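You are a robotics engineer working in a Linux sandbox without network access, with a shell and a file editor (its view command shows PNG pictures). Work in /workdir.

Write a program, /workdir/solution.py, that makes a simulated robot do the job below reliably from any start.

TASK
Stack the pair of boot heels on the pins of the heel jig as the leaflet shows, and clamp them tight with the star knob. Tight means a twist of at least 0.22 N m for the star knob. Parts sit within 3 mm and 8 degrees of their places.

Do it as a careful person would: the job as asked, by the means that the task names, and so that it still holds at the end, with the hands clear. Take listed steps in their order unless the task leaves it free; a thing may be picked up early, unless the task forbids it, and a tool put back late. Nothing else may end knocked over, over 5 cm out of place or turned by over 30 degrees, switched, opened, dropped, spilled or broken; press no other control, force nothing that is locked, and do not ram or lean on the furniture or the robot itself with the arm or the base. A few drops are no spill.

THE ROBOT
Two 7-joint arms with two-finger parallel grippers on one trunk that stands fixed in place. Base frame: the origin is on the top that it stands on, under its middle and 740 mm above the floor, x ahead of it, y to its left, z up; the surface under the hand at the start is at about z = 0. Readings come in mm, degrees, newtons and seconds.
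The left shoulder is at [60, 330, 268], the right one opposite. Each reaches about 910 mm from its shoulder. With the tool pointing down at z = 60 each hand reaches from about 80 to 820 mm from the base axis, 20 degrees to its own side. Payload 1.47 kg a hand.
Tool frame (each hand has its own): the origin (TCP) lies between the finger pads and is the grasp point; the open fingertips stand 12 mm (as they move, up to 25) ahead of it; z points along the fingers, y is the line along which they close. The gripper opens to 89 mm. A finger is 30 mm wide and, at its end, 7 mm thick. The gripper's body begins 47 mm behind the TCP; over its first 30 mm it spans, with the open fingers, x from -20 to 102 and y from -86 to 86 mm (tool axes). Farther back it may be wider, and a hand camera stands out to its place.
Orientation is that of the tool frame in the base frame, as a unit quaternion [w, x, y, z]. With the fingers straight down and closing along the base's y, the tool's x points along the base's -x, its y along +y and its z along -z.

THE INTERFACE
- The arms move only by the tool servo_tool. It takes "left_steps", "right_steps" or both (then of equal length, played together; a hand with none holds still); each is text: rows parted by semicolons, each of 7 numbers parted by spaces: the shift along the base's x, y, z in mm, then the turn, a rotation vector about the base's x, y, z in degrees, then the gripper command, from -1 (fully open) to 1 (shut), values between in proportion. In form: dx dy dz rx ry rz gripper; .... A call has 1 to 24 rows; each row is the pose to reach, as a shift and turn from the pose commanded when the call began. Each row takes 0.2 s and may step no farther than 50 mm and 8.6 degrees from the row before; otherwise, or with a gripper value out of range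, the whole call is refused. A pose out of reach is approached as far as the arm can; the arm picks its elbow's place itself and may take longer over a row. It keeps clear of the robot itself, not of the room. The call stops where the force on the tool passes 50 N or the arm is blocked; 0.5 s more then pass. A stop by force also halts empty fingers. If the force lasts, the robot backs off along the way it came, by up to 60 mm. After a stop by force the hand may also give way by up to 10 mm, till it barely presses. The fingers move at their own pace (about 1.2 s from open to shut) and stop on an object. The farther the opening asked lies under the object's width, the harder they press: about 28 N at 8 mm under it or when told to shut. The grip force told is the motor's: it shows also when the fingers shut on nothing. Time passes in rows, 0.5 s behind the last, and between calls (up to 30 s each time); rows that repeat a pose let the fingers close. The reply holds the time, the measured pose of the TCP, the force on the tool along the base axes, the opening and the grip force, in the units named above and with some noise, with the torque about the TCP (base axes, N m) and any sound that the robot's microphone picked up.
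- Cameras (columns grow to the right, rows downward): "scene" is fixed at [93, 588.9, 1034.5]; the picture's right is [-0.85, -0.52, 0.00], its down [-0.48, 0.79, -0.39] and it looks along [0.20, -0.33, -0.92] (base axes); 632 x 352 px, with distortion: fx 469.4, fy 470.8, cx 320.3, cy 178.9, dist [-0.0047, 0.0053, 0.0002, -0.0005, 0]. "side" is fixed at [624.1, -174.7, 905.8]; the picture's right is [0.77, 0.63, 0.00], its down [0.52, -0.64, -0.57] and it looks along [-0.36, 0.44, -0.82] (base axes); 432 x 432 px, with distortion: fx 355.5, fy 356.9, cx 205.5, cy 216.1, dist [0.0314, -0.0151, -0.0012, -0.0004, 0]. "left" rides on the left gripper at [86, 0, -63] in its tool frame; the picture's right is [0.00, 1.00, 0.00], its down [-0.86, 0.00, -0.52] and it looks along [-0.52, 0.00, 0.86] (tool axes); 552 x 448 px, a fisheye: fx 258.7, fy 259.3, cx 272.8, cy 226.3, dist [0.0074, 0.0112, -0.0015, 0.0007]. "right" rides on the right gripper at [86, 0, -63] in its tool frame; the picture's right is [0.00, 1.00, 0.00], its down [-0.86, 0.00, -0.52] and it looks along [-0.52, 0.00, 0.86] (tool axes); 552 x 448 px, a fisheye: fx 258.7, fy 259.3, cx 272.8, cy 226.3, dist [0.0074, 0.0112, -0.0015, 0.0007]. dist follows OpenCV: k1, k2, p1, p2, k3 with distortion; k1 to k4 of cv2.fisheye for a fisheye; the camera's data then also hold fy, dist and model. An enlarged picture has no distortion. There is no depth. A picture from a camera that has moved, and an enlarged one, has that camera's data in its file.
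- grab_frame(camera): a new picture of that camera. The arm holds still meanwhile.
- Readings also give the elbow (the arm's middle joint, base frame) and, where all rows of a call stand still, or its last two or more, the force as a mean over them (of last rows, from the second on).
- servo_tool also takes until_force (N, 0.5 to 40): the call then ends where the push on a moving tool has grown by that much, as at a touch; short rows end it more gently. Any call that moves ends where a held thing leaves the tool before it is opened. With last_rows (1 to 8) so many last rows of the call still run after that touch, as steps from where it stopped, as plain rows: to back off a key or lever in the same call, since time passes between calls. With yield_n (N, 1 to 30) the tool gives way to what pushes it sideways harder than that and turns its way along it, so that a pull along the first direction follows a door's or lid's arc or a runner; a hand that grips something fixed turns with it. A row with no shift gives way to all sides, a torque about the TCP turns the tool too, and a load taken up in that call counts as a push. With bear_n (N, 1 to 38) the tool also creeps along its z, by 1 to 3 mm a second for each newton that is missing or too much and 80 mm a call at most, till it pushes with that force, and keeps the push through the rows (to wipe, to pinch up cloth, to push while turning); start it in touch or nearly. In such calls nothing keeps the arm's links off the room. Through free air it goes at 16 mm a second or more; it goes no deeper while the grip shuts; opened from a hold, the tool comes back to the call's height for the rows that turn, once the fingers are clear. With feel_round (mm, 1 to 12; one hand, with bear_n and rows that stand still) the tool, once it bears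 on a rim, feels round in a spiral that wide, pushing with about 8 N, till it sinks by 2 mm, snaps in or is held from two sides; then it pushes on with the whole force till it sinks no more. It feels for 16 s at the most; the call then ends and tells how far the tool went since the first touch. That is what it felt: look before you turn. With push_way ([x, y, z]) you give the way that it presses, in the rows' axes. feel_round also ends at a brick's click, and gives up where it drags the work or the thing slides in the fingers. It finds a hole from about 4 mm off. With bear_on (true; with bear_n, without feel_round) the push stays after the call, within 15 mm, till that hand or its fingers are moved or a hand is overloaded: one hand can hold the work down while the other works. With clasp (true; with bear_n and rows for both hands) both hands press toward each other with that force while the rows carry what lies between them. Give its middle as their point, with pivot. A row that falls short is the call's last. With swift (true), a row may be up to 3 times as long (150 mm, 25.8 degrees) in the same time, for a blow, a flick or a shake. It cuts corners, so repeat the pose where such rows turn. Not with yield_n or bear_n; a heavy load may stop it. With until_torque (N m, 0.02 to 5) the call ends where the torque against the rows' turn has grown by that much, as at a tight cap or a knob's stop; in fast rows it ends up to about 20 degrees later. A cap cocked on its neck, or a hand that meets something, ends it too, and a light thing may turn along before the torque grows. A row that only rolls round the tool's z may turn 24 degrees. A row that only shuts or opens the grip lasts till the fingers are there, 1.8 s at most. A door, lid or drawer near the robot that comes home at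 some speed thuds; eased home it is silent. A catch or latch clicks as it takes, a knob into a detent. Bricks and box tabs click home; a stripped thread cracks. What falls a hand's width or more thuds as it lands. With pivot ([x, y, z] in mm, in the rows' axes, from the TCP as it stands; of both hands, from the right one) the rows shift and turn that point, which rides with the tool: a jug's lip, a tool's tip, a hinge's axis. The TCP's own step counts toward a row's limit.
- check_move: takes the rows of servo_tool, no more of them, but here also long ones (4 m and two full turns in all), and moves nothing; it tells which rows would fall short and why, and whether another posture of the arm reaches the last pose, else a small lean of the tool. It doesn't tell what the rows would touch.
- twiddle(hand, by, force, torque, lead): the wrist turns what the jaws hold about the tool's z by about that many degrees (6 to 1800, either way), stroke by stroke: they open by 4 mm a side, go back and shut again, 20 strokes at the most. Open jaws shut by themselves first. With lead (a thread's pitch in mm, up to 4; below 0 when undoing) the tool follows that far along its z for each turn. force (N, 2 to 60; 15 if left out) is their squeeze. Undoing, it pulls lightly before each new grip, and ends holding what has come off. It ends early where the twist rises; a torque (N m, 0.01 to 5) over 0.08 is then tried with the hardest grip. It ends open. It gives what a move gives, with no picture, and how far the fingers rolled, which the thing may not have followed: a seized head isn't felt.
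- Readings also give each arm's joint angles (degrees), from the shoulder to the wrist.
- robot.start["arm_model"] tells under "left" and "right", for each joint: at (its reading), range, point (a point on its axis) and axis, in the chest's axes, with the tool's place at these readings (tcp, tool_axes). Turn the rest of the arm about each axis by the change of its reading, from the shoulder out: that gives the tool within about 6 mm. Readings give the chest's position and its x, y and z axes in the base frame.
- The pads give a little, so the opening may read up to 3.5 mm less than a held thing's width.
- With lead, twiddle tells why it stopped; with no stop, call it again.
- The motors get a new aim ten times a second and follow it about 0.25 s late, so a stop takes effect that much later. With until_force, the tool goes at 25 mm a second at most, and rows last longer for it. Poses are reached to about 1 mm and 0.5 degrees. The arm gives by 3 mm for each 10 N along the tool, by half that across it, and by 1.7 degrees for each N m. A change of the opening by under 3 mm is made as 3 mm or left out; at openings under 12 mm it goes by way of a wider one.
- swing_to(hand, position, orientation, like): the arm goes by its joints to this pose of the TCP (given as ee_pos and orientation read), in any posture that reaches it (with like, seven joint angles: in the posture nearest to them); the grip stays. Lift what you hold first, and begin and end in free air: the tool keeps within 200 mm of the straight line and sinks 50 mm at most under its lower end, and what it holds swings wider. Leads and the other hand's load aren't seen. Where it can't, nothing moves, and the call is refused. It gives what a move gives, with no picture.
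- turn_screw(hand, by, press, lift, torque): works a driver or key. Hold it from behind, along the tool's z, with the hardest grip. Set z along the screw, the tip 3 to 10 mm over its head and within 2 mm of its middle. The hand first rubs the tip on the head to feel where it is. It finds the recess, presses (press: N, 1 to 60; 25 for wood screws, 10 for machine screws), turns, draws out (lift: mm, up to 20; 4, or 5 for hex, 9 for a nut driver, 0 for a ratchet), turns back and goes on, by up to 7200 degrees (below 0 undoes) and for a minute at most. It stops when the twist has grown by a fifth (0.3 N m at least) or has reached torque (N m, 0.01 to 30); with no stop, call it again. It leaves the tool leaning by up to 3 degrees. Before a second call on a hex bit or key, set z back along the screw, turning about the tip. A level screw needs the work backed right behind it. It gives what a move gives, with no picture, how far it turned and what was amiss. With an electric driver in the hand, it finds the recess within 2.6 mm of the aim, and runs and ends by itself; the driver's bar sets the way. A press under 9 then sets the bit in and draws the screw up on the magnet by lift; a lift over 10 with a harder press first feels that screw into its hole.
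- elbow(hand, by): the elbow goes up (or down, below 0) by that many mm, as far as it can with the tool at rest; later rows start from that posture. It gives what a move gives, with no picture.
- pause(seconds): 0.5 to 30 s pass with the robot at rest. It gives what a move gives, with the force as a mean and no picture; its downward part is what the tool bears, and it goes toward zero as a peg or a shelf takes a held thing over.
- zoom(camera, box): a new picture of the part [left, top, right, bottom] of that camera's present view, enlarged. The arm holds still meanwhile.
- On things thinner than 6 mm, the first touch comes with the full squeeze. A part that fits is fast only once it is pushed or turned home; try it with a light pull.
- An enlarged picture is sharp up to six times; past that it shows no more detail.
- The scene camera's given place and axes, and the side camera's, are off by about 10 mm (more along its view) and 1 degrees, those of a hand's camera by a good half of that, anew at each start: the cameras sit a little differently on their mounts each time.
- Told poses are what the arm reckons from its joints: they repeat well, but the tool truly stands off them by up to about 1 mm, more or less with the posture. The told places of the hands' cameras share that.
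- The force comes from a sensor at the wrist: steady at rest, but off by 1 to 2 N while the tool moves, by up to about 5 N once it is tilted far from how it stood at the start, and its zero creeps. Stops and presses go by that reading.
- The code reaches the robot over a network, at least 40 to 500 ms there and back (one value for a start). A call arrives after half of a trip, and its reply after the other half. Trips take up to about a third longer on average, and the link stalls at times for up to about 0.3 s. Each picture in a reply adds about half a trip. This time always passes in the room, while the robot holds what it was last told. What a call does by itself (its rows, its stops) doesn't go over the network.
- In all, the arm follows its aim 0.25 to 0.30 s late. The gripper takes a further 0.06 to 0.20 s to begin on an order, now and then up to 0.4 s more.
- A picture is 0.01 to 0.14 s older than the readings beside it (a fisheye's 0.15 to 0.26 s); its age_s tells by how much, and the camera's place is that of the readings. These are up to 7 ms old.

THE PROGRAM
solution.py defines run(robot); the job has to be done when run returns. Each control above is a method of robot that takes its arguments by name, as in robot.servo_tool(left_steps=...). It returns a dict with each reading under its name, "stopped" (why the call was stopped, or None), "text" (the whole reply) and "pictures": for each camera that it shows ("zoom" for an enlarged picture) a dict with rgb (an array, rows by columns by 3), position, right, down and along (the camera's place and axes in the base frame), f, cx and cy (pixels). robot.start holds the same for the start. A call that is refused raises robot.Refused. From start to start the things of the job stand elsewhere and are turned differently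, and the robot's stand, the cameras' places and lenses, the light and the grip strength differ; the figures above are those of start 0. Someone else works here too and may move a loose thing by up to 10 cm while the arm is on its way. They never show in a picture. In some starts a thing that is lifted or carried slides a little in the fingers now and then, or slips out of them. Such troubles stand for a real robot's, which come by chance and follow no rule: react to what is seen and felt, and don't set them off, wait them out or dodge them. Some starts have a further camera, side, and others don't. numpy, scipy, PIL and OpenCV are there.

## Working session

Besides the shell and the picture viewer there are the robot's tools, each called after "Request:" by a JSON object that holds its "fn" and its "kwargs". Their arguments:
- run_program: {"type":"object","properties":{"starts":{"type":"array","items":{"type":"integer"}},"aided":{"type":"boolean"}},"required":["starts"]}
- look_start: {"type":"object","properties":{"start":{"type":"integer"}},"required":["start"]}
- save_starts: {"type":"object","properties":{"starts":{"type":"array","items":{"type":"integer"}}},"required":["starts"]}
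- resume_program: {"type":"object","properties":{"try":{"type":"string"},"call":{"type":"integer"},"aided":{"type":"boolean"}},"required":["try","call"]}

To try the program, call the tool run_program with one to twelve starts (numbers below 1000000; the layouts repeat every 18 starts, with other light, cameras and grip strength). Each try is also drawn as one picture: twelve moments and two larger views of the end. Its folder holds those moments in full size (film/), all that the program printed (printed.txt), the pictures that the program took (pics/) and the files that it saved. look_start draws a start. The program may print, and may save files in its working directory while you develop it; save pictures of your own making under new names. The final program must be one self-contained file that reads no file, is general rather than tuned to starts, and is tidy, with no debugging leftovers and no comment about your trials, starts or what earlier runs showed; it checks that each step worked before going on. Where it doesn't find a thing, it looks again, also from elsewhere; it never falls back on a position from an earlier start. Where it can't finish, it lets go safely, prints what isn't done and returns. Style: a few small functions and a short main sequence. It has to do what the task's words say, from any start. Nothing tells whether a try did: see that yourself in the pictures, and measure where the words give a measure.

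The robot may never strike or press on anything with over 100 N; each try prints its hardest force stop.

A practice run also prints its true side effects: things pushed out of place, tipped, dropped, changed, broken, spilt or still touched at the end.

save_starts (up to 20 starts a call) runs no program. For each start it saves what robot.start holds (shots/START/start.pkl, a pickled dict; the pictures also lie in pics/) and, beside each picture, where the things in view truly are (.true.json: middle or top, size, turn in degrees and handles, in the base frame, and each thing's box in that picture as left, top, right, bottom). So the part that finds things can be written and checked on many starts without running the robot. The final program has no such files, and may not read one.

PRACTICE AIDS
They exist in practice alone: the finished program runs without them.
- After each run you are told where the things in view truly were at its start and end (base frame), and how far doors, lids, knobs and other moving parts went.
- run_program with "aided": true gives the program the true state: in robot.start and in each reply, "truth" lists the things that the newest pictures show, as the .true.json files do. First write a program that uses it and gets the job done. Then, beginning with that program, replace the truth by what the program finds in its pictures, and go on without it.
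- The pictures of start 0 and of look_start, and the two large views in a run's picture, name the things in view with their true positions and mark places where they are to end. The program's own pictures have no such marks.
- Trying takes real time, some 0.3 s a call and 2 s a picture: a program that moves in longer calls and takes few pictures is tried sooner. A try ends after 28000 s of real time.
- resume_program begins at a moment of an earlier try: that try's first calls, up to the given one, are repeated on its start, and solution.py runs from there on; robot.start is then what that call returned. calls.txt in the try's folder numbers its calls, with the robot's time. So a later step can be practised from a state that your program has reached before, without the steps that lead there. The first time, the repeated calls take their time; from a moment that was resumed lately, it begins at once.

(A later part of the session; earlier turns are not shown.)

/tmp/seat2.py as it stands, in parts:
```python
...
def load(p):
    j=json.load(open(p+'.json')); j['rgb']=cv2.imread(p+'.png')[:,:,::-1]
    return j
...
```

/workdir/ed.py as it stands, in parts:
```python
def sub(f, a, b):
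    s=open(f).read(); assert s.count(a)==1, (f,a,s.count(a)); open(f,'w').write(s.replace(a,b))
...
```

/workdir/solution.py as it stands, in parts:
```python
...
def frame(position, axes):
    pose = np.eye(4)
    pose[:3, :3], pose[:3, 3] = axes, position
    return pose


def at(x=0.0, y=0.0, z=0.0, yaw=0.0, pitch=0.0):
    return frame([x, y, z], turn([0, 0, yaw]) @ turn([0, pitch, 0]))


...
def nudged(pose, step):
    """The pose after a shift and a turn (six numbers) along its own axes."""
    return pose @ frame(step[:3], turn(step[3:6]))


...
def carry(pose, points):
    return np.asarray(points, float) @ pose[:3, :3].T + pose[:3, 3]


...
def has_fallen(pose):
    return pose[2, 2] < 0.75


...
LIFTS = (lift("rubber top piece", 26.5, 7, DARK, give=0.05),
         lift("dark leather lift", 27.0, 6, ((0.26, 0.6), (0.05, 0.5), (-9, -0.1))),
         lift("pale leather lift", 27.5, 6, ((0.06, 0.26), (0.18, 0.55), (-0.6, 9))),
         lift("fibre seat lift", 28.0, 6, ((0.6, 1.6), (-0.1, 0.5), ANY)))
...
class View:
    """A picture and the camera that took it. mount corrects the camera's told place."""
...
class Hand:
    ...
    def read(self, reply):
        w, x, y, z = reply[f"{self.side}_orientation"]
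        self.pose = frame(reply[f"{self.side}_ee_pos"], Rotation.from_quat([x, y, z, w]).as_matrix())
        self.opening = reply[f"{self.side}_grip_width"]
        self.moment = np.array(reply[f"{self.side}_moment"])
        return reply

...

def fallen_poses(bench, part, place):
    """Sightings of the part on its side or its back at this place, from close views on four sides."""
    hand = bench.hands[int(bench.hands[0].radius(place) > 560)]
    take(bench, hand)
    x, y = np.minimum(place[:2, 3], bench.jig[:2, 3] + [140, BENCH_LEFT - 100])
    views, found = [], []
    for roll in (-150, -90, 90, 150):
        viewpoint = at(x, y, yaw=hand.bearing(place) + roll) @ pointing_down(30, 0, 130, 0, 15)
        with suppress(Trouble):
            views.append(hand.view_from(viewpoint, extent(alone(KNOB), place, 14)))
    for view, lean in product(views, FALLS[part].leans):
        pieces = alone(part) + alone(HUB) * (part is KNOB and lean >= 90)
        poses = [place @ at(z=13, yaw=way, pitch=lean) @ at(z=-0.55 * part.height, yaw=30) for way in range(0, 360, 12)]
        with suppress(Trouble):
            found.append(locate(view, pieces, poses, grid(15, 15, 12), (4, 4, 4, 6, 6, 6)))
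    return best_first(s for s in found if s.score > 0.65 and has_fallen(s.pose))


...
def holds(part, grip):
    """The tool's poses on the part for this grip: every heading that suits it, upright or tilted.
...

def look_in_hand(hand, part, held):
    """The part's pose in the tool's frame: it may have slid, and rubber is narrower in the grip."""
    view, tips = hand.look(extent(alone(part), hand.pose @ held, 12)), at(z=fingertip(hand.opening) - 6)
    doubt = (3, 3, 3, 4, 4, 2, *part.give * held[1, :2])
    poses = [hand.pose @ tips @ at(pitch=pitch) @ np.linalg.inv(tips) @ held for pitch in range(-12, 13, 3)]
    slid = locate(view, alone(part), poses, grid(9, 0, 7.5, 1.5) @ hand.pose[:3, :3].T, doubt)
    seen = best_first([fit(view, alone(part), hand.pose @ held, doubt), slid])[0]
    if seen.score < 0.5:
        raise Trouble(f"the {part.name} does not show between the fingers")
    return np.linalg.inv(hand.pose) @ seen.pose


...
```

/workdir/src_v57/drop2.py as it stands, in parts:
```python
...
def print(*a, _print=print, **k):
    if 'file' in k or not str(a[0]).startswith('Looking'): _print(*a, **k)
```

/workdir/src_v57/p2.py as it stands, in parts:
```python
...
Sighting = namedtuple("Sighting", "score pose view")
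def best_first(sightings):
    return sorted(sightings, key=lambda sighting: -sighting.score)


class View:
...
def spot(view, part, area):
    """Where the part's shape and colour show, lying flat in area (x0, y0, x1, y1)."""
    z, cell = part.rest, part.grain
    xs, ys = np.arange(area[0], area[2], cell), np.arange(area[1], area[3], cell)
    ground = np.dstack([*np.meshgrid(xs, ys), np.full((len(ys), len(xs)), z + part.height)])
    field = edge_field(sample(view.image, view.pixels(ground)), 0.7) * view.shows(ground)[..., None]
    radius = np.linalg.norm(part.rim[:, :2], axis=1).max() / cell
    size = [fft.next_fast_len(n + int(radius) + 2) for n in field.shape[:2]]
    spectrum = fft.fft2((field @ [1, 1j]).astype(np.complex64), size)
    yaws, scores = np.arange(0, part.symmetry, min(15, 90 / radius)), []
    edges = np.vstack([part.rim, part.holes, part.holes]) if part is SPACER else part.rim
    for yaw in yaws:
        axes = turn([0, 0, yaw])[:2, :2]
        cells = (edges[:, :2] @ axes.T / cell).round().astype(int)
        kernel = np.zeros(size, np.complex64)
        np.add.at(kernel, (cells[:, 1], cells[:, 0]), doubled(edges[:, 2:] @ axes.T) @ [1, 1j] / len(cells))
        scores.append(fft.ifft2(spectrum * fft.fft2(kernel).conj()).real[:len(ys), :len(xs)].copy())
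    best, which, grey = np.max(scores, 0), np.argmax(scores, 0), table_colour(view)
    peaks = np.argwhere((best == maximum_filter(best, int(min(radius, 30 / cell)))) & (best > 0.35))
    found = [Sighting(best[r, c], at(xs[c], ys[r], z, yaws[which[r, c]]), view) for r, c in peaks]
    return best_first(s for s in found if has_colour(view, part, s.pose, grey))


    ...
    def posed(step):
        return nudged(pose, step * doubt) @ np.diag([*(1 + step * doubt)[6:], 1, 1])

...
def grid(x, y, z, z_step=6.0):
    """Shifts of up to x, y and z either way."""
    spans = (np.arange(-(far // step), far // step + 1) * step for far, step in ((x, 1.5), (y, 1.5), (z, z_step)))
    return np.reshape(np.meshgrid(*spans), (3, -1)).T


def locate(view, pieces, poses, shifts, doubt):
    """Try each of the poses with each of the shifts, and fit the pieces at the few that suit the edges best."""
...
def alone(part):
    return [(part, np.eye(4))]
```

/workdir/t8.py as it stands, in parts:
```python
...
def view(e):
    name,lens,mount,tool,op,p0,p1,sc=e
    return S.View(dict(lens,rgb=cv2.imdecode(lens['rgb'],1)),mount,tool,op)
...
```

View /workdir/m132b.png

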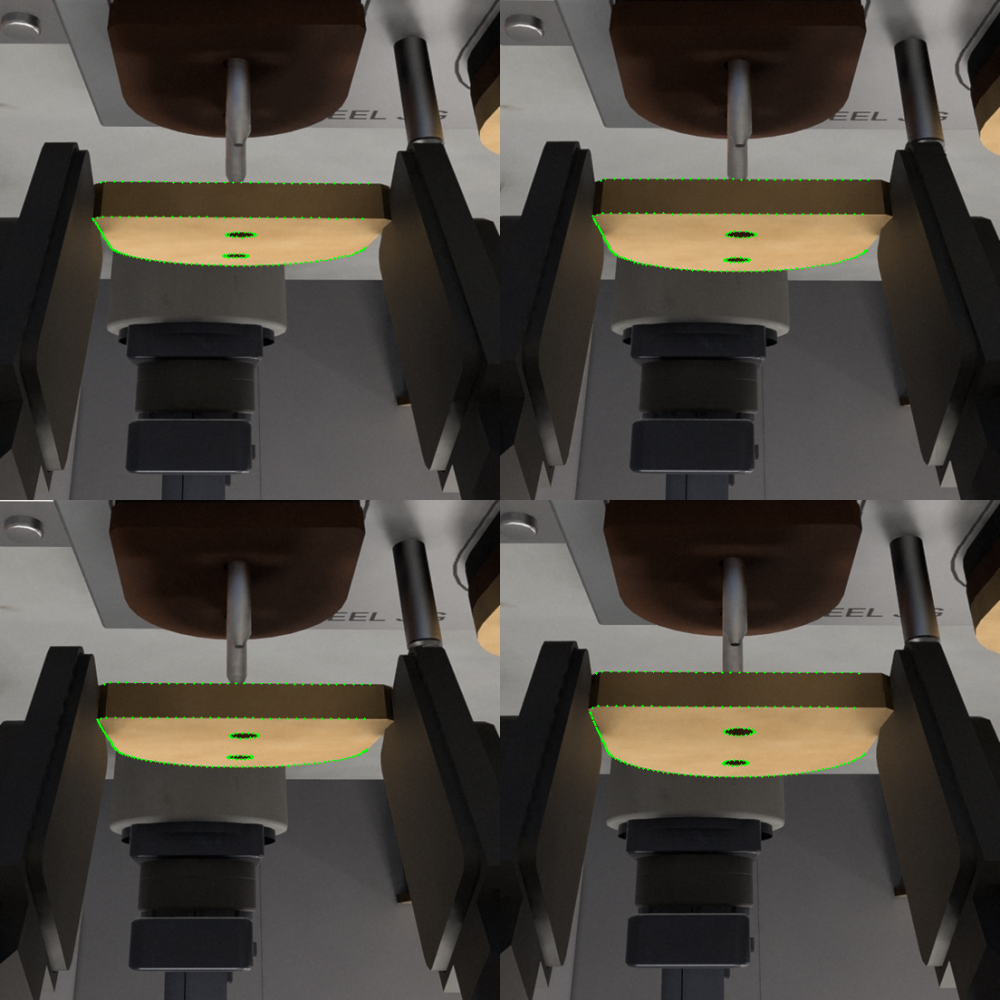

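```bash
cd /workdir; cat ed.py; sed -n 190,235p src/p2.py
```

```text
def sub(f, a, b):
    s=open(f).read(); assert s.count(a)==1, (f,a,s.count(a)); open(f,'w').write(s.replace(a,b))
def func(f, name, new):
    """replace top-level def name with new text"""
    import re
    s=open(f).read(); m=re.search(r'^def %s\(.*?(?=^\S|\Z)'%name, s, re.S|re.M)
    a=m.start(); m2=re.search(r'\n\n\n(?=\S)|\n*\Z', s[a:]); b=a+m2.start()
    open(f,'w').write(s[:a]+new.strip('\n')+s[b:])
    return ((view.pixels(carry(pose, points), mount) - pixel) * normal).sum(1)


def fit(view, pieces, pose, doubt):
    """Draw the pieces onto the picture's edges; the score is the share of the edges that were met.

    doubt: how far each of the pose's six numbers may be off, then by what share length and width may."""
    def posed(step):
        return nudged(pose, step * doubt) @ np.diag([*(1 + step * doubt)[6:], 1, 1])

    step, doubt = np.zeros(8), np.r_[doubt, 0, 0][:8]
    for reach in (2.5, 1.5, 1.0, 0.6):
        match = match_edges(view, pieces, posed(step), reach)
        step = least_squares(lambda s: np.r_[misfit(view, posed(s), match), 0.15 * s], step,
                             loss=robust(len(match[0]), reach / 4), max_nfev=12).x
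    match = match_edges(view, pieces, posed(step), 1.5)
    met = (abs(misfit(view, posed(step), match)) < 0.4) & match[2].any(1)
    eye = carry(np.linalg.inv(posed(step)), view.eye) - [0, 0, pieces[0][0].height]
    edge_on = abs(eye[2]) < 0.2 * np.linalg.norm(eye)    # any straight line would suit such a pose
    return Sighting(0.0 if edge_on else met.mean(), nudged(pose, step * doubt), view)


def grid(x, y, z, z_step=6.0):
    """Shifts of up to x, y and z either way."""
    spans = (np.arange(-(far // step), far // step + 1) * step for far, step in ((x, 1.5), (y, 1.5), (z, z_step)))
    return np.reshape(np.meshgrid(*spans), (3, -1)).T


def locate(view, pieces, poses, shifts, doubt):
    """Try each of the poses with each of the shifts, and fit the pieces at the few that suit the edges best."""
    shrink = min(1.0, 1.5 / project_edges(view, poses[0], *visible_edges(view, pieces, poses[0])[:2])[2])
    field = edge_field(cv2.resize(view.image, None, fx=shrink, fy=shrink, interpolation=cv2.INTER_AREA), 1.0)
    ranked = []
    for pose in poses:
        points, ways, _ = (column[::2] for column in visible_edges(view, pieces, pose))
        normals = doubled(project_edges(view, pose, points, ways)[1])
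        pixels = view.pixels(carry(pose, points) + shifts[:, None])
        scores = (sample(field, (pixels + 0.5) * shrink - 0.5) * normals).mean((1, 2))
        ranked.append(Sighting(scores.max(), at(*shifts[scores.argmax()]) @ pose, view))
    return best_first(fit(view, pieces, s.pose, doubt) for s in best_first(ranked)[:2 + len(poses) // 20])[0]


def robust(count, width):
    """A loss that forgives outliers among the first count residuals and is square for the rest."""
    def loss(z):
        soft = np.where(np.arange(len(z)) < count, 1 / width ** 2, 1e-9)
```

```bash
cd /workdir; python - <<'E'
from ed import *
sub('src/p2.py','''    eye = carry(np.linalg.inv(posed(step)), view.eye) - [0, 0, pieces[0][0].height]
    edge_on = abs(eye[2]) < 0.2 * np.linalg.norm(eye)    # any straight line would suit such a pose
    return Sighting(0.0 if edge_on else met.mean(), nudged(pose, step * doubt), view)
''','''    pose = nudged(pose, step * doubt)
    return Sighting(0.0 if edge_on(view, pieces[0][0], pose) else met.mean(), pose, view)
''')
sub('src/p2.py','''def fit(view, pieces, pose, doubt):''','''def edge_on(view, part, pose, slope=0.1):
    """Whether the part's top would show as hardly more than a line, so that any straight edge suits the pose."""
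    eye = carry(np.linalg.inv(pose), view.eye) - [0, 0, part.height]
    return abs(eye[2]) < slope * np.linalg.norm(eye)


def fit(view, pieces, pose, doubt):''')
import glob
for f in glob.glob('src/p*.py'):
    s=open(f).read()
    if 'def fallen_poses' in s:
        sub(f,"    return best_first(s for s in found if s.score > 0.65 and has_fallen(s.pose))",
              "    return best_first(s for s in found\n                      if s.score > 0.65 and has_fallen(s.pose) and not edge_on(s.view, part, s.pose, 0.2))")
    if 'def look_in_hand' in s:
        sub(f,"    slid = locate(view, alone(part), poses, grid(9, 0, 7.5, 1.5)",
              "    poses = [pose for pose in poses if not edge_on(view, part, pose)]\n    slid = locate(view, alone(part), poses, grid(9, 0, 7.5, 1.5)")
E
sh mk.sh; diff final_v57.py solution.py; head -12 t1[4-7].py e[4-7].py slides.py | cut -c1-170; ls src
```

```text
363a364,369
> def edge_on(view, part, pose, slope=0.1):
>     """Whether the part's top would show as hardly more than a line, so that any straight edge suits the pose."""
>     eye = carry(np.linalg.inv(pose), view.eye) - [0, 0, part.height]
>     return abs(eye[2]) < slope * np.linalg.norm(eye)
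> 
> 
378,380c384,385
<     eye = carry(np.linalg.inv(posed(step)), view.eye) - [0, 0, pieces[0][0].height]
<     edge_on = abs(eye[2]) < 0.2 * np.linalg.norm(eye)    # any straight line would suit such a pose
<     return Sighting(0.0 if edge_on else met.mean(), nudged(pose, step * doubt), view)
---
>     pose = nudged(pose, step * doubt)
>     return Sighting(0.0 if edge_on(view, pieces[0][0], pose) else met.mean(), pose, view)
724c729,730
<     return best_first(s for s in found if s.score > 0.65 and has_fallen(s.pose))
---
>     return best_first(s for s in found
>                       if s.score > 0.65 and has_fallen(s.pose) and not edge_on(s.view, part, s.pose, 0.2))
958a965
>     poses = [pose for pose in poses if not edge_on(view, part, pose)]
==> t14.py <==
import numpy as np, pickle, cv2
import solution as S
st=pickle.load(open('shots/0/start.pkl','rb'))
class R: start=st
H={s:S.Hand(R,s) for s in ('right','left')}
xs,ys=np.arange(100,581,10),np.arange(-420,481,10)
G=np.dstack([*np.meshgrid(xs,ys),np.full((len(ys),len(xs)),20)]).astype(float)
def cover(side,pose,op,r=24):
    h=H[side]; pose=h.kept_within(pose,250,76+np.sqrt(610**2-(pose[2,3]-21)**2))
    P=S.carry(h.first_view.tool@np.linalg.inv(pose),G)
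    v=S.View(st['pictures'][side],np.zeros(6),h.first_view.tool,op)
    ok=np.ones(G.shape[:2],bool)

==> t15.py <==
import t14
from t14 import *
xs,ys=np.arange(-40,681,10),np.arange(-420,481,10)
t14.G=np.dstack([*np.meshgrid(xs,ys),np.full((len(ys),len(xs)),15)]).astype(float)
def draw(n):
    col=np.array([[0,0,0],[0,0,255],[0,255,255],[0,200,0],[0,120,0]],np.uint8)[np.minimum(n,4)]
    im=cv2.resize(col.transpose(1,0,2)[::-1,::-1],None,fx=5,fy=5,interpolation=0)
    for y in (-200,0,200): cv2.line(im,(int((480-y)/2)+2,0),(int((480-y)/2)+2,999),(255,255,255))
    for x in (0,100,500,600): cv2.line(im,(0,int((680-x)/2)+2),(999,int((680-x)/2)+2),(255,255,255))
    return cv2.copyMakeBorder(im,3,3,3,3,0)
cv2.imwrite('v/m.png',np.hstack([draw(sum(cover('right',S.pointing_down(x,y,290,*h),88.9,20).astype(int) for y,*h in S.SURVEY['right'])) for x in (330,280,380)]))

==> t16.py <==
import json,glob,cv2,numpy as np,solution as S
def V(f):
    j=json.load(open(f[:-4]+'.json')); j['rgb']=cv2.imread(f)[:,:,::-1]; return S.View(j)
if __name__=='__main__':
    d='runs/039_start94/pics/'; P=S.LIFTS[2]
    for f in sorted(glob.glob(d+'*_right.png')):
        k=int(f.split('/')[-1][:3])
        if not 275<k<470: continue
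        v=V(f)
        if v.eye[1]<-50: continue
        print(k,v.eye.round(),[(round(float(s.score),2),s.pose[:2,3].round().tolist(),round(S.yaw_of(s.pose))) for s in S.sightings([v],P) if s.pose[1,3]>200])
    pieces=[(S.LIFTS[1],S.at(0,43,19)),(S.LIFTS[2],S.at(0,-43,25))]; jig=S.at(268.5,-60)

==> t17.py <==
from t16 import *
import sys
fs=sorted(glob.glob('runs/042_start14/pics/*_right.png'),key=lambda f:int(f.split('/')[-1].split('_')[0]))
for f in fs:
    k=int(f.split('/')[-1].split('_')[0])
    if 725<k<900:
        v=V(f); print(k,v.eye.round(),[(round(float(s.score),2),s.pose[:2,3].round().tolist()) for s in S.spot(v,S.SPACER,(-40,-250,150,50))])

==> e4.py <==
from fit0 import *
from mont import mont
np.set_printoptions(precision=2,suppress=True,linewidth=200)
L=pickle.load(open('runs/003_start3/log.pkl','rb'))
x=np.load('x3.npy');c=x[:6]
ims=[]
for k in (49,51,53,55,57,59):
    ims.append(np.clip(L[k][2]['rgb'][:,:,::-1]*1.5,0,255).astype(np.uint8))
A=np.array
def rect(a,b): return poly_pts([(A([-a+2,-b]),A([a-2,-b]),50),(A([a,-b+2]),A([a,b-2]),20),(A([a-2,b]),A([-a+2,b]),50),(A([-a,b-2]),A([-a,-b+2]),20)])
def plate(x): return place(cat(rect(x[3],x[4]),circle([0,0],x[5]),*[circle([i*x[6],j*x[7]],x[8]) for i in(-1,1) for j in(-1,1)]),x[0],x[1],22,x[2])
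def spacer(x): return place(cat(circle([0,0],x[2],60),circle([0,0],x[3],40)),x[0],x[1],10,0)

==> e5.py <==
from fit0 import *
from mont import mont
L=pickle.load(open('runs/005_start3/log.pkl','rb'))
ims=[]
for k,(v,p,R,w) in enumerate(L):
    u=R[:,1] if k<2 else R[:,0]
    u0=-100 if k<2 else -60
    im=plane(v,p+u*u0-R[:,2]*150,u/3,R[:,2]/3,600,570)[:,:,::-1].copy()
    im=(255*(im/255.)**.6).astype(np.uint8)
    for z in range(-140,40,20): cv2.line(im,(0,(z+150)*3),(600,(z+150)*3),(0,200,0));cv2.putText(im,str(z),(2,(z+150)*3-2),0,.4,(0,255,255))
    for y in range(u0,u0+200,20): cv2.line(im,((y-u0)*3,0),((y-u0)*3,570),(0,200,0));cv2.putText(im,str(y),((y-u0)*3+2,565),0,.4,(0,255,255))
    ims.append(im);print(w)

==> e6.py <==
from fit0 import *
from mont import mont
np.set_printoptions(precision=2,suppress=True,linewidth=200)
L=pickle.load(open('runs/003_start3/log.pkl','rb'))
x=np.load('x3.npy')
d=dshape(29.44,28.41,32.5,-1.31,31.06)
def jig(p): return place(cat((d[0]+[0,43],d[1]),(d[0]-[0,43],d[1])),*p)
for k in range(0,24,3):
    out=[]
    for ks in ([k],[k+1,k+2]):
        V=[cor(L[j][2],x) for j in ks];p=x[6:10].copy()
        for reach in (1.5,1):

==> e7.py <==
from geo import *
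from mont import mont
ims=[]
for i in range(18):
    s=start(i);T=[t for t in truth(i) if t['name']=='heel leaflet']
    c=T[0]['centre'] if T else [620,300,0]
    u=np.array([np.sin(np.radians(31)),0,np.cos(np.radians(31))])
    row=[]
    for cam in ('right','side','scene'):
        row.append(plane(s['pictures'][cam],np.array([c[0]-96,c[1]+220,0])+u*275,[0,-2.2,0],-u*2.2,200,85)[:,:,::-1])
    im=np.hstack(row).copy();cv2.putText(im,str(i),(2,15),0,.5,(0,0,255),2);ims.append(im)
mont(ims,'v/a.png',3)

==> slides.py <==
import sys,glob,re,numpy as np
for d in sorted(sum([glob.glob(f'runs/{a}_start*') for a in sys.argv[1:]],[])):
    part=None
    for l in open(d+'/dbg.txt'):
        if 'FIND' in l: part=l.split()[3]
        if 'inhand' in l:
            v=np.array(re.search(r'\[(.*)\]',l).group(1).split(),float)
            if abs(v[2])>1.2 or abs(v[0])>2 or abs(v[3:]).max()>1.5 or float(l.split()[3])<0.75: print(d,part,l.strip())
        if 'left the tool' in l and '!!' not in l: print(d,part,l[:60].strip(),'LOST')
collect.py
dbg.py
drop.py
drop2.py
exp.py
fall.py
falldata.py
griptest.py
knobx.py
lean.py
p1.py
p2.py
p3.py
p4.py
p5.py
probe.py
probe2.py
reach.py
reach2.py
resume.py
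resume2.py
```

```bash
cd /workdir; cat > e10.py <<'E'
import json, numpy as np, cv2, sys
from PIL import Image
import solution as S
CAM=S.frame([86,0,-63], np.c_[[0,1,0],[-0.8575,0,-0.5145],[-0.5145,0,0.8575]])
part=S.LIFTS[2]
for f in ['058_start132/pics/226','058_start132/pics/277','058_start132/pics/343','058_start132/pics/393','057_start122/pics/235','055_start114/pics/228']:
    p=f'runs/{f}_zoom'
    d=json.load(open(p+'.json')); d['rgb']=np.array(Image.open(p+'.png').convert('RGB'))
    told=S.frame(d['position'], np.c_[d['right'],d['down'],d['along']])
    tool=told@np.linalg.inv(CAM)
    v=S.View(d,np.zeros(6),tool,53.)
    class H:
        pose=tool; opening=53.
        def look(self,p): return v
    hold=[h for h in S.holds(part,part.grips[0]._replace(tilts=[26]))][0]
    out=[]
    for dx,dz,pp in [(0,0,0),(2,0,0),(-2,1,0),(0,-2,4),(0,2,-4),(0,0,-7),(0,0,7)]:
        held=np.linalg.inv(hold)@S.at(22.5+dx,0,dz,pitch=pp)@S.at(-22.5)
        try:
            q=tool@S.look_in_hand(H(),part,held)
            out.append(f"{q[0,3]:.1f}/{q[2,3]:.1f}/{np.degrees(np.arcsin(-q[2,0])):.1f}")
        except S.Trouble as t: out.append('FAIL')
    print(f[-17:],out)
E
python e10.py
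```

```text
start132/pics/226 ['258.0/56.2/-4.2', '258.0/56.2/-4.2', '258.0/56.2/-4.2', '258.0/56.2/-4.2', '258.1/56.2/-4.2', '258.0/56.2/-4.2', '258.0/56.2/-4.2']
start132/pics/277 ['258.9/56.7/-2.4', '258.9/56.7/-2.4', '258.8/56.7/-2.4', '258.9/56.7/-2.4', '258.8/56.7/-2.4', '258.9/56.7/-2.4', '259.0/56.7/-2.4']
start132/pics/343 ['258.3/56.5/-3.9', '258.4/56.5/-3.9', '258.3/56.5/-3.9', '258.3/56.5/-3.9', '258.3/56.5/-3.9', '258.2/56.5/-3.9', '258.3/56.5/-3.9']
start132/pics/393 ['260.2/57.6/0.3', '260.5/57.6/0.2', '260.2/57.5/0.3', '260.4/57.6/0.2', '260.2/57.6/0.3', '260.2/57.5/0.3', '260.3/57.6/0.3']
start122/pics/235 ['266.3/52.4/0.1', '266.9/52.6/0.0', '266.9/52.6/0.0', '266.4/52.4/0.1', '266.4/52.4/0.1', '267.3/52.7/-0.0', '266.7/52.5/0.1']
start114/pics/228 ['275.5/62.8/0.3', '275.6/62.8/0.3', '275.5/62.8/0.3', '275.5/62.8/0.3', '275.6/62.8/0.3', '275.5/62.8/0.3', '275.5/62.8/0.3']
```

Request:
{"fn": "run_program", "kwargs": {"starts": [132,138,139,140,141,142,143,144,145,146,147,148]}}

```text
start 132: the program ran to its end; ended at 773 s after 464 calls; force stops 0; side effects: none; picture: runs/059_start132/film.png
truly, at the start (base frame, mm): rubber top piece middle [241.0, 232.0, 25.0], turned -89.0 degrees; rubber top piece middle [191.0, -315.0, 25.0], turned -102.0 degrees; dark leather lift middle [156.0, 134.0, 24.0], turned -83.0 degrees; dark leather lift middle [214.0, -226.0, 24.0], turned -105.0 degrees; pale leather lift middle [149.0, 226.0, 24.0], turned -86.0 degrees; pale leather lift middle [280.0, -338.0, 24.0], turned -105.0 degrees; fibre seat lift middle [247.0, 141.0, 24.0], turned -86.0 degrees; fibre seat lift middle [303.0, -249.0, 24.0], turned -108.0 degrees; press plate middle [370.0, 2.0, 18.0], turned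 -64.0 degrees; brass spacer middle [418.0, -119.0, 5.0], turned -42.0 degrees; star knob middle [407.0, -199.0, 14.0], turned 15.0 degrees; heel leaflet middle [569.0, -96.0, 133.0], turned -91.0 degrees; wooden block middle [370.0, 2.0, 7.0], turned -64.0 degrees; lift board middle [198.0, 183.0, 11.0], turned -86.0 degrees; lift board middle [247.0, -282.0, 11.0], turned -105.0 degrees
truly, at the end (base frame, mm): rubber top piece middle [269.0, -17.0, 16.0], turned -90.0 degrees; rubber top piece middle [269.0, -103.0, 15.0], turned -90.0 degrees; dark leather lift middle [269.0, -17.0, 22.0], turned -90.0 degrees; dark leather lift middle [269.0, -103.0, 22.0], turned -90.0 degrees; pale leather lift middle [268.0, -17.0, 28.0], turned -90.0 degrees; pale leather lift middle [268.0, -103.0, 28.0], turned -90.0 degrees; fibre seat lift middle [268.0, -17.0, 34.0], turned -90.0 degrees; fibre seat lift middle [269.0, -103.0, 34.0], turned -90.0 degrees; press plate middle [269.0, -59.0, 41.0], turned -90.0 degrees; brass spacer middle [269.0, -60.0, 50.0], turned -164.0 degrees; star knob middle [268.0, -60.0, 68.0], turned 53.0 degrees
Looking again: the right arm stopped: stopped in row 4 (right hand): the held thing left the tool; the commanded pose is now the measured one.
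Looking again: the star knob is not where it was seen.
Both heels are stacked and clamped tight.

start 138: the program ran to its end; ended at 759 s after 402 calls; force stops 0; side effects: none; picture: runs/059_start138/film.png
truly, at the start (base frame, mm): rubber top piece middle [367.0, 276.0, 25.0], turned -90.0 degrees; rubber top piece middle [258.0, -274.0, 25.0], turned -92.0 degrees; dark leather lift middle [280.0, 179.0, 24.0], turned -84.0 degrees; dark leather lift middle [265.0, -182.0, 24.0], turned -95.0 degrees; pale leather lift middle [275.0, 270.0, 24.0], turned -87.0 degrees; pale leather lift middle [349.0, -281.0, 24.0], turned -95.0 degrees; fibre seat lift middle [372.0, 184.0, 24.0], turned -87.0 degrees; fibre seat lift middle [356.0, -190.0, 24.0], turned -98.0 degrees; press plate middle [421.0, 25.0, 18.0], turned -86.0 degrees; brass spacer middle [535.0, -247.0, 5.0], turned -167.0 degrees; star knob middle [475.0, -322.0, 14.0], turned -144.0 degrees; heel leaflet middle [596.0, 37.0, 133.0], turned -93.0 degrees; lift board middle [323.0, 227.0, 11.0], turned -87.0 degrees; wooden block middle [421.0, 25.0, 7.0], turned -86.0 degrees; lift board middle [307.0, -232.0, 11.0], turned -95.0 degrees; die spring middle [421.0, -402.0, 31.0], turned 90.0 degrees
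truly, at the end (base frame, mm): rubber top piece middle [319.0, 33.0, 16.0], turned -90.0 degrees; rubber top piece middle [319.0, -53.0, 15.0], turned -89.0 degrees; dark leather lift middle [319.0, 33.0, 22.0], turned -90.0 degrees; dark leather lift middle [319.0, -53.0, 22.0], turned -89.0 degrees; pale leather lift middle [318.0, 33.0, 28.0], turned -90.0 degrees; pale leather lift middle [319.0, -53.0, 28.0], turned -90.0 degrees; fibre seat lift middle [318.0, 33.0, 34.0], turned -90.0 degrees; fibre seat lift middle [318.0, -53.0, 34.0], turned -90.0 degrees; press plate middle [318.0, -10.0, 41.0], turned -91.0 degrees; brass spacer middle [318.0, -11.0, 50.0], turned 104.0 degrees; star knob middle [318.0, -10.0, 68.0], turned -30.0 degrees
Both heels are stacked and clamped tight.

start 139: the program ran to its end; ended at 743 s after 413 calls; force stops 0; side effects: none; picture: runs/059_start139/film.png
truly, at the start (base frame, mm): rubber top piece middle [313.0, 333.0, 25.0], turned -91.0 degrees; rubber top piece middle [220.0, -257.0, 25.0], turned -84.0 degrees; dark leather lift middle [224.0, 238.0, 24.0], turned -85.0 degrees; dark leather lift middle [215.0, -165.0, 24.0], turned -87.0 degrees; pale leather lift middle [221.0, 330.0, 24.0], turned -88.0 degrees; pale leather lift middle [312.0, -253.0, 24.0], turned -87.0 degrees; fibre seat lift middle [316.0, 242.0, 24.0], turned -88.0 degrees; fibre seat lift middle [307.0, -161.0, 24.0], turned -90.0 degrees; press plate middle [373.0, 78.0, 18.0], turned -95.0 degrees; brass spacer middle [194.0, -64.0, 5.0], turned 50.0 degrees; star knob middle [384.0, -48.0, 14.0], turned -56.0 degrees; heel leaflet middle [575.0, 9.0, 133.0], turned -87.0 degrees; wooden block middle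 [373.0, 78.0, 7.0], turned -95.0 degrees; lift board middle [268.0, 286.0, 11.0], turned -88.0 degrees; lift board middle [263.0, -209.0, 11.0], turned -87.0 degrees
truly, at the end (base frame, mm): rubber top piece middle [269.0, 83.0, 16.0], turned -90.0 degrees; rubber top piece middle [269.0, -3.0, 15.0], turned -90.0 degrees; dark leather lift middle [269.0, 83.0, 22.0], turned -91.0 degrees; dark leather lift middle [269.0, -3.0, 22.0], turned -89.0 degrees; pale leather lift middle [268.0, 83.0, 28.0], turned -91.0 degrees; pale leather lift middle [268.0, -3.0, 28.0], turned -91.0 degrees; fibre seat lift middle [268.0, 83.0, 34.0], turned -90.0 degrees; fibre seat lift middle [268.0, -3.0, 34.0], turned -90.0 degrees; press plate middle [268.0, 40.0, 41.0], turned -90.0 degrees; brass spacer middle [269.0, 40.0, 50.0], turned 88.0 degrees; star knob middle [268.0, 40.0, 68.0], turned 163.0 degrees
Both heels are stacked and clamped tight.

start 140: the program ran to its end; ended at 670 s after 377 calls; force stops 0; side effects: none; picture: runs/059_start140/film.png
truly, at the start (base frame, mm): rubber top piece middle [207.0, 210.0, 25.0], turned -79.0 degrees; rubber top piece middle [249.0, -340.0, 25.0], turned -88.0 degrees; dark leather lift middle [140.0, 98.0, 24.0], turned -73.0 degrees; dark leather lift middle [251.0, -248.0, 24.0], turned -91.0 degrees; pale leather lift middle [118.0, 187.0, 24.0], turned -76.0 degrees; pale leather lift middle [340.0, -342.0, 24.0], turned -91.0 degrees; fibre seat lift middle [229.0, 120.0, 24.0], turned -76.0 degrees; fibre seat lift middle [342.0, -250.0, 24.0], turned -94.0 degrees; press plate middle [367.0, -29.0, 18.0], turned -89.0 degrees; brass spacer middle [92.0, -52.0, 5.0], turned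 -138.0 degrees; star knob middle [369.0, -148.0, 14.0], turned 14.0 degrees; heel leaflet middle [579.0, -90.0, 133.0], turned -88.0 degrees; wooden block middle [367.0, -29.0, 7.0], turned -89.0 degrees; lift board middle [295.0, -295.0, 11.0], turned -91.0 degrees
truly, at the end (base frame, mm): rubber top piece middle [269.0, -17.0, 16.0], turned -90.0 degrees; rubber top piece middle [269.0, -103.0, 15.0], turned -90.0 degrees; dark leather lift middle [269.0, -17.0, 22.0], turned -90.0 degrees; dark leather lift middle [269.0, -103.0, 22.0], turned -90.0 degrees; pale leather lift middle [268.0, -17.0, 28.0], turned -90.0 degrees; pale leather lift middle [268.0, -103.0, 28.0], turned -90.0 degrees; fibre seat lift middle [268.0, -17.0, 34.0], turned -90.0 degrees; fibre seat lift middle [268.0, -103.0, 34.0], turned -90.0 degrees; press plate middle [267.0, -59.0, 41.0], turned -90.0 degrees; brass spacer middle [268.0, -59.0, 50.0], turned -74.0 degrees; star knob middle [268.0, -60.0, 68.0], turned -69.0 degrees
Both heels are stacked and clamped tight.

start 141: the program ran to its end; ended at 755 s after 427 calls; force stops 0; side effects: none; picture: runs/059_start141/film.png
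truly, at the start (base frame, mm): rubber top piece middle [324.0, 294.0, 25.0], turned -104.0 degrees; rubber top piece middle [291.0, -278.0, 25.0], turned -94.0 degrees; dark leather lift middle [216.0, 221.0, 24.0], turned -98.0 degrees; dark leather lift middle [303.0, -187.0, 24.0], turned -97.0 degrees; pale leather lift middle [234.0, 311.0, 24.0], turned -101.0 degrees; pale leather lift middle [382.0, -290.0, 24.0], turned -97.0 degrees; fibre seat lift middle [306.0, 204.0, 24.0], turned -101.0 degrees; fibre seat lift middle [393.0, -199.0, 24.0], turned -100.0 degrees; press plate middle [446.0, -39.0, 18.0], turned -110.0 degrees; brass spacer middle [420.0, 191.0, 5.0], turned 64.0 degrees; star knob middle [209.0, 46.0, 14.0], turned -140.0 degrees; heel leaflet middle [618.0, 14.0, 133.0], turned -87.0 degrees; wooden block middle [446.0, -39.0, 7.0], turned -110.0 degrees; lift board middle [270.0, 258.0, 11.0], turned -101.0 degrees; lift board middle [342.0, -239.0, 11.0], turned -97.0 degrees
truly, at the end (base frame, mm): rubber top piece middle [318.0, 33.0, 16.0], turned -89.0 degrees; rubber top piece middle [319.0, -53.0, 15.0], turned -90.0 degrees; dark leather lift middle [319.0, 33.0, 22.0], turned -89.0 degrees; dark leather lift middle [319.0, -53.0, 22.0], turned -90.0 degrees; pale leather lift middle [319.0, 33.0, 28.0], turned -89.0 degrees; pale leather lift middle [318.0, -53.0, 28.0], turned -91.0 degrees; fibre seat lift middle [318.0, 33.0, 34.0], turned -89.0 degrees; fibre seat lift middle [318.0, -53.0, 34.0], turned -89.0 degrees; press plate middle [318.0, -10.0, 41.0], turned -90.0 degrees; brass spacer middle [318.0, -10.0, 50.0], turned 62.0 degrees; star knob middle [318.0, -10.0, 68.0], turned 110.0 degrees
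Looking again: the star knob is not where it was seen.
Both heels are stacked and clamped tight.

start 142: the program ran to its end; ended at 706 s after 392 calls; force stops 0; side effects: none; picture: runs/059_start142/film.png
truly, at the start (base frame, mm): rubber top piece middle [313.0, 256.0, 25.0], turned -122.0 degrees; rubber top piece middle [249.0, -305.0, 25.0], turned -77.0 degrees; dark leather lift middle [188.0, 220.0, 24.0], turned -116.0 degrees; dark leather lift middle [233.0, -214.0, 24.0], turned -80.0 degrees; pale leather lift middle [232.0, 300.0, 24.0], turned -119.0 degrees; pale leather lift middle [339.0, -289.0, 24.0], turned -80.0 degrees; fibre seat lift middle [269.0, 176.0, 24.0], turned -119.0 degrees; fibre seat lift middle [323.0, -198.0, 24.0], turned -83.0 degrees; press plate middle [442.0, 108.0, 18.0], turned -96.0 degrees; brass spacer middle [242.0, -103.0, 5.0], turned 71.0 degrees; star knob middle [438.0, -132.0, 14.0], turned 14.0 degrees; heel leaflet middle [618.0, -29.0, 133.0], turned -93.0 degrees; wooden block middle [442.0, 108.0, 7.0], turned -96.0 degrees; lift board middle [250.0, 238.0, 11.0], turned -119.0 degrees; lift board middle [286.0, -251.0, 11.0], turned -80.0 degrees
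truly, at the end (base frame, mm): rubber top piece middle [319.0, 33.0, 16.0], turned -90.0 degrees; rubber top piece middle [319.0, -53.0, 15.0], turned -90.0 degrees; dark leather lift middle [319.0, 33.0, 22.0], turned -90.0 degrees; dark leather lift middle [319.0, -53.0, 22.0], turned -90.0 degrees; pale leather lift middle [318.0, 33.0, 28.0], turned -90.0 degrees; pale leather lift middle [318.0, -53.0, 28.0], turned -90.0 degrees; fibre seat lift middle [318.0, 33.0, 34.0], turned -90.0 degrees; fibre seat lift middle [318.0, -53.0, 34.0], turned -90.0 degrees; press plate middle [319.0, -10.0, 41.0], turned -90.0 degrees; brass spacer middle [319.0, -10.0, 50.0], turned 131.0 degrees; star knob middle [318.0, -10.0, 68.0], turned -127.0 degrees
Both heels are stacked and clamped tight.

start 143: the program ran to its end; ended at 810 s after 467 calls; force stops 0; side effects: none; picture: runs/059_start143/film.png
truly, at the start (base frame, mm): rubber top piece middle [290.0, 264.0, 25.0], turned -82.0 degrees; rubber top piece middle [262.0, -305.0, 25.0], turned -78.0 degrees; dark leather lift middle [216.0, 156.0, 24.0], turned -76.0 degrees; dark leather lift middle [248.0, -214.0, 24.0], turned -81.0 degrees; pale leather lift middle [199.0, 246.0, 24.0], turned -79.0 degrees; pale leather lift middle [353.0, -291.0, 24.0], turned -81.0 degrees; fibre seat lift middle [306.0, 173.0, 24.0], turned -79.0 degrees; fibre seat lift middle [339.0, -200.0, 24.0], turned -84.0 degrees; press plate middle [438.0, 4.0, 18.0], turned -110.0 degrees; brass spacer middle [140.0, -84.0, 5.0], turned 8.0 degrees; star knob middle [465.0, -134.0, 14.0], turned 45.0 degrees; heel leaflet middle [626.0, -28.0, 133.0], turned -91.0 degrees; wooden block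 middle [438.0, 4.0, 7.0], turned -110.0 degrees; lift board middle [300.0, -252.0, 11.0], turned -81.0 degrees; lift board middle [252.0, 210.0, 11.0], turned -79.0 degrees; die spring middle [421.0, -402.0, 31.0], turned 90.0 degrees
truly, at the end (base frame, mm): rubber top piece middle [318.0, 33.0, 16.0], turned -90.0 degrees; rubber top piece middle [319.0, -53.0, 15.0], turned -90.0 degrees; dark leather lift middle [319.0, 33.0, 22.0], turned -90.0 degrees; dark leather lift middle [319.0, -53.0, 22.0], turned -90.0 degrees; pale leather lift middle [318.0, 33.0, 28.0], turned -90.0 degrees; pale leather lift middle [319.0, -53.0, 28.0], turned -91.0 degrees; fibre seat lift middle [318.0, 33.0, 34.0], turned -90.0 degrees; fibre seat lift middle [318.0, -53.0, 34.0], turned -90.0 degrees; press plate middle [318.0, -10.0, 41.0], turned -90.0 degrees; brass spacer middle [319.0, -10.0, 50.0], turned 101.0 degrees; star knob middle [318.0, -10.0, 68.0], turned -128.0 degrees
Looking again: the right arm stopped: stopped in row 4 (right hand): the held thing left the tool; the commanded pose is now the measured one.
Looking again: the right arm stopped: stopped in row 4 (right hand): the held thing left the tool; the commanded pose is now the measured one.
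Both heels are stacked and clamped tight.

start 144: the program ran to its end; ended at 778 s after 428 calls; force stops 0; side effects: none; picture: runs/059_start144/film.png
truly, at the start (base frame, mm): rubber top piece middle [264.0, 489.0, 25.0], turned -75.0 degrees; rubber top piece middle [166.0, -65.0, 25.0], turned -96.0 degrees; dark leather lift middle [206.0, 373.0, 24.0], turned -69.0 degrees; dark leather lift middle [181.0, 26.0, 24.0], turned -99.0 degrees; pale leather lift middle [176.0, 460.0, 24.0], turned -72.0 degrees; pale leather lift middle [257.0, -80.0, 24.0], turned -99.0 degrees; fibre seat lift middle [292.0, 402.0, 24.0], turned -72.0 degrees; fibre seat lift middle [271.0, 11.0, 24.0], turned -102.0 degrees; press plate middle [428.0, 125.0, 18.0], turned -120.0 degrees; brass spacer middle [487.0, -87.0, 5.0], turned 70.0 degrees; star knob middle [423.0, 280.0, 14.0], turned -68.0 degrees; wooden block middle [428.0, 125.0, 7.0], turned -120.0 degrees; lift board middle [218.0, -27.0, 11.0], turned -99.0 degrees; die spring middle [421.0, -202.0, 31.0], turned 90.0 degrees; hook punch middle [315.0, -202.0, 31.0], turned 90.0 degrees; nylon collar middle [365.0, -202.0, 14.0], turned 90.0 degrees
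truly, at the end (base frame, mm): rubber top piece middle [319.0, 233.0, 16.0], turned -90.0 degrees; rubber top piece middle [319.0, 147.0, 15.0], turned -90.0 degrees; dark leather lift middle [319.0, 233.0, 22.0], turned -90.0 degrees; dark leather lift middle [319.0, 147.0, 22.0], turned -89.0 degrees; pale leather lift middle [318.0, 233.0, 28.0], turned -90.0 degrees; pale leather lift middle [318.0, 147.0, 28.0], turned -90.0 degrees; fibre seat lift middle [317.0, 233.0, 34.0], turned -90.0 degrees; fibre seat lift middle [318.0, 147.0, 34.0], turned -90.0 degrees; press plate middle [318.0, 190.0, 41.0], turned -89.0 degrees; brass spacer middle [319.0, 190.0, 50.0], turned -49.0 degrees; star knob middle [318.0, 190.0, 68.0], turned 164.0 degrees
Both heels are stacked and clamped tight.

start 145: the program ran to its end; ended at 818 s after 437 calls; force stops 0; side effects: none; picture: runs/059_start145/film.png
truly, at the start (base frame, mm): rubber top piece middle [272.0, 580.0, 25.0], turned -105.0 degrees; rubber top piece middle [251.0, 19.0, 25.0], turned -79.0 degrees; dark leather lift middle [162.0, 509.0, 24.0], turned -99.0 degrees; dark leather lift middle [238.0, 110.0, 24.0], turned -82.0 degrees; pale leather lift middle [181.0, 599.0, 24.0], turned -102.0 degrees; pale leather lift middle [342.0, 32.0, 24.0], turned -82.0 degrees; fibre seat lift middle [252.0, 490.0, 24.0], turned -102.0 degrees; fibre seat lift middle [328.0, 123.0, 24.0], turned -85.0 degrees; press plate middle [394.0, 430.0, 18.0], turned -69.0 degrees; brass spacer middle [224.0, 394.0, 5.0], turned 86.0 degrees; star knob middle [547.0, 51.0, 14.0], turned 177.0 degrees; die spring middle [421.0, -102.0, 31.0], turned 90.0 degrees; lift board middle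 [289.0, 71.0, 11.0], turned -82.0 degrees; nylon collar middle [365.0, -102.0, 14.0], turned 90.0 degrees; hook punch middle [315.0, -102.0, 31.0], turned 90.0 degrees; die spring middle [421.0, -162.0, 31.0], turned 90.0 degrees
truly, at the end (base frame, mm): rubber top piece middle [319.0, 333.0, 16.0], turned -90.0 degrees; rubber top piece middle [319.0, 247.0, 15.0], turned -90.0 degrees; dark leather lift middle [319.0, 333.0, 22.0], turned -90.0 degrees; dark leather lift middle [319.0, 247.0, 22.0], turned -90.0 degrees; pale leather lift middle [318.0, 333.0, 28.0], turned -90.0 degrees; pale leather lift middle [318.0, 246.0, 28.0], turned -90.0 degrees; fibre seat lift middle [318.0, 333.0, 34.0], turned -89.0 degrees; fibre seat lift middle [318.0, 247.0, 34.0], turned -90.0 degrees; press plate middle [318.0, 290.0, 41.0], turned -89.0 degrees; brass spacer middle [318.0, 289.0, 50.0], turned 76.0 degrees; star knob middle [318.0, 290.0, 68.0], turned -26.0 degrees
Both heels are stacked and clamped tight.

start 146: the program ran to its end; ended at 683 s after 402 calls; force stops 0; side effects: none; picture: runs/059_start146/film.png
truly, at the start (base frame, mm): rubber top piece middle [263.0, 203.0, 25.0], turned -102.0 degrees; rubber top piece middle [260.0, -331.0, 25.0], turned -82.0 degrees; dark leather lift middle [158.0, 127.0, 24.0], turned -96.0 degrees; dark leather lift middle [251.0, -239.0, 24.0], turned -85.0 degrees; pale leather lift middle [171.0, 217.0, 24.0], turned -99.0 degrees; pale leather lift middle [351.0, -323.0, 24.0], turned -85.0 degrees; fibre seat lift middle [248.0, 112.0, 24.0], turned -99.0 degrees; fibre seat lift middle [343.0, -231.0, 24.0], turned -88.0 degrees; press plate middle [381.0, 13.0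, 18.0], turned -68.0 degrees; brass spacer middle [116.0, -107.0, 5.0], turned -160.0 degrees; star knob middle [136.0, -26.0, 14.0], turned -125.0 degrees; heel leaflet middle [574.0, -60.0, 133.0], turned -88.0 degrees; wooden block middle [381.0, 13.0, 7.0], turned -68.0 degrees; lift board middle [210.0, 165.0, 11.0], turned -99.0 degrees; lift board middle [301.0, -281.0, 11.0], turned -85.0 degrees
truly, at the end (base frame, mm): rubber top piece middle [269.0, -17.0, 16.0], turned -90.0 degrees; rubber top piece middle [269.0, -103.0, 15.0], turned -90.0 degrees; dark leather lift middle [269.0, -17.0, 22.0], turned -90.0 degrees; dark leather lift middle [269.0, -103.0, 22.0], turned -90.0 degrees; pale leather lift middle [269.0, -17.0, 28.0], turned -90.0 degrees; pale leather lift middle [268.0, -104.0, 28.0], turned -90.0 degrees; fibre seat lift middle [268.0, -17.0, 34.0], turned -90.0 degrees; fibre seat lift middle [268.0, -103.0, 34.0], turned -90.0 degrees; press plate middle [269.0, -60.0, 41.0], turned -90.0 degrees; brass spacer middle [268.0, -61.0, 50.0], turned -137.0 degrees; star knob middle [268.0, -60.0, 68.0], turned 149.0 degrees
Both heels are stacked and clamped tight.

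start 147: the program ran to its end; ended at 779 s after 397 calls; force stops 0; side effects: none; picture: runs/059_start147/film.png
truly, at the start (base frame, mm): rubber top piece middle [340.0, 322.0, 25.0], turned -71.0 degrees; rubber top piece middle [196.0, -300.0, 25.0], turned -89.0 degrees; dark leather lift middle [289.0, 203.0, 24.0], turned -65.0 degrees; dark leather lift middle [200.0, -208.0, 24.0], turned -92.0 degrees; pale leather lift middle [254.0, 288.0, 24.0], turned -68.0 degrees; pale leather lift middle [288.0, -304.0, 24.0], turned -92.0 degrees; fibre seat lift middle [374.0, 236.0, 24.0], turned -68.0 degrees; fibre seat lift middle [291.0, -212.0, 24.0], turned -95.0 degrees; press plate middle [421.0, 41.0, 18.0], turned -86.0 degrees; brass spacer middle [434.0, -108.0, 5.0], turned 105.0 degrees; star knob middle [386.0, -171.0, 14.0], turned 179.0 degrees; heel leaflet middle [581.0, 39.0, 133.0], turned -88.0 degrees; lift board middle [314.0, 262.0, 11.0], turned -68.0 degrees; wooden block middle [421.0, 41.0, 7.0], turned -86.0 degrees
truly, at the end (base frame, mm): rubber top piece middle [319.0, 33.0, 16.0], turned -90.0 degrees; rubber top piece middle [319.0, -53.0, 15.0], turned -89.0 degrees; dark leather lift middle [319.0, 33.0, 22.0], turned -91.0 degrees; dark leather lift middle [319.0, -53.0, 22.0], turned -89.0 degrees; pale leather lift middle [318.0, 33.0, 28.0], turned -90.0 degrees; pale leather lift middle [318.0, -53.0, 28.0], turned -89.0 degrees; fibre seat lift middle [318.0, 33.0, 34.0], turned -90.0 degrees; fibre seat lift middle [318.0, -53.0, 34.0], turned -89.0 degrees; press plate middle [319.0, -10.0, 41.0], turned -90.0 degrees; brass spacer middle [317.0, -10.0, 50.0], turned 18.0 degrees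; star knob middle [318.0, -10.0, 68.0], turned 111.0 degrees
Both heels are stacked and clamped tight.

start 148: the program ran to its end; ended at 727 s after 386 calls; force stops 0; side effects: none; picture: runs/059_start148/film.png
truly, at the start (base frame, mm): rubber top piece middle [326.0, 260.0, 25.0], turned -101.0 degrees; rubber top piece middle [256.0, -321.0, 25.0], turned -96.0 degrees; dark leather lift middle [221.0, 182.0, 24.0], turned -95.0 degrees; dark leather lift middle [269.0, -230.0, 24.0], turned -99.0 degrees; pale leather lift middle [234.0, 273.0, 24.0], turned -98.0 degrees; pale leather lift middle [346.0, -335.0, 24.0], turned -99.0 degrees; fibre seat lift middle [312.0, 169.0, 24.0], turned -98.0 degrees; fibre seat lift middle [360.0, -244.0, 24.0], turned -102.0 degrees; press plate middle [387.0, -35.0, 18.0], turned -88.0 degrees; brass spacer middle [164.0, -178.0, 5.0], turned -57.0 degrees; star knob middle [117.0, 58.0, 14.0], turned 27.0 degrees; heel leaflet middle [549.0, -103.0, 133.0], turned -90.0 degrees; wooden block middle [387.0, -35.0, 7.0], turned -88.0 degrees; lift board middle [273.0, 221.0, 11.0], turned -98.0 degrees
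truly, at the end (base frame, mm): rubber top piece middle [269.0, -17.0, 16.0], turned -90.0 degrees; rubber top piece middle [269.0, -103.0, 15.0], turned -90.0 degrees; dark leather lift middle [269.0, -17.0, 22.0], turned -90.0 degrees; dark leather lift middle [269.0, -103.0, 22.0], turned -89.0 degrees; pale leather lift middle [268.0, -17.0, 28.0], turned -90.0 degrees; pale leather lift middle [268.0, -103.0, 28.0], turned -89.0 degrees; fibre seat lift middle [268.0, -17.0, 34.0], turned -90.0 degrees; fibre seat lift middle [268.0, -103.0, 34.0], turned -89.0 degrees; press plate middle [268.0, -61.0, 41.0], turned -90.0 degrees; brass spacer middle [268.0, -60.0, 50.0], turned -48.0 degrees; star knob middle [268.0, -60.0, 68.0], turned -71.0 degrees
Both heels are stacked and clamped tight.
```

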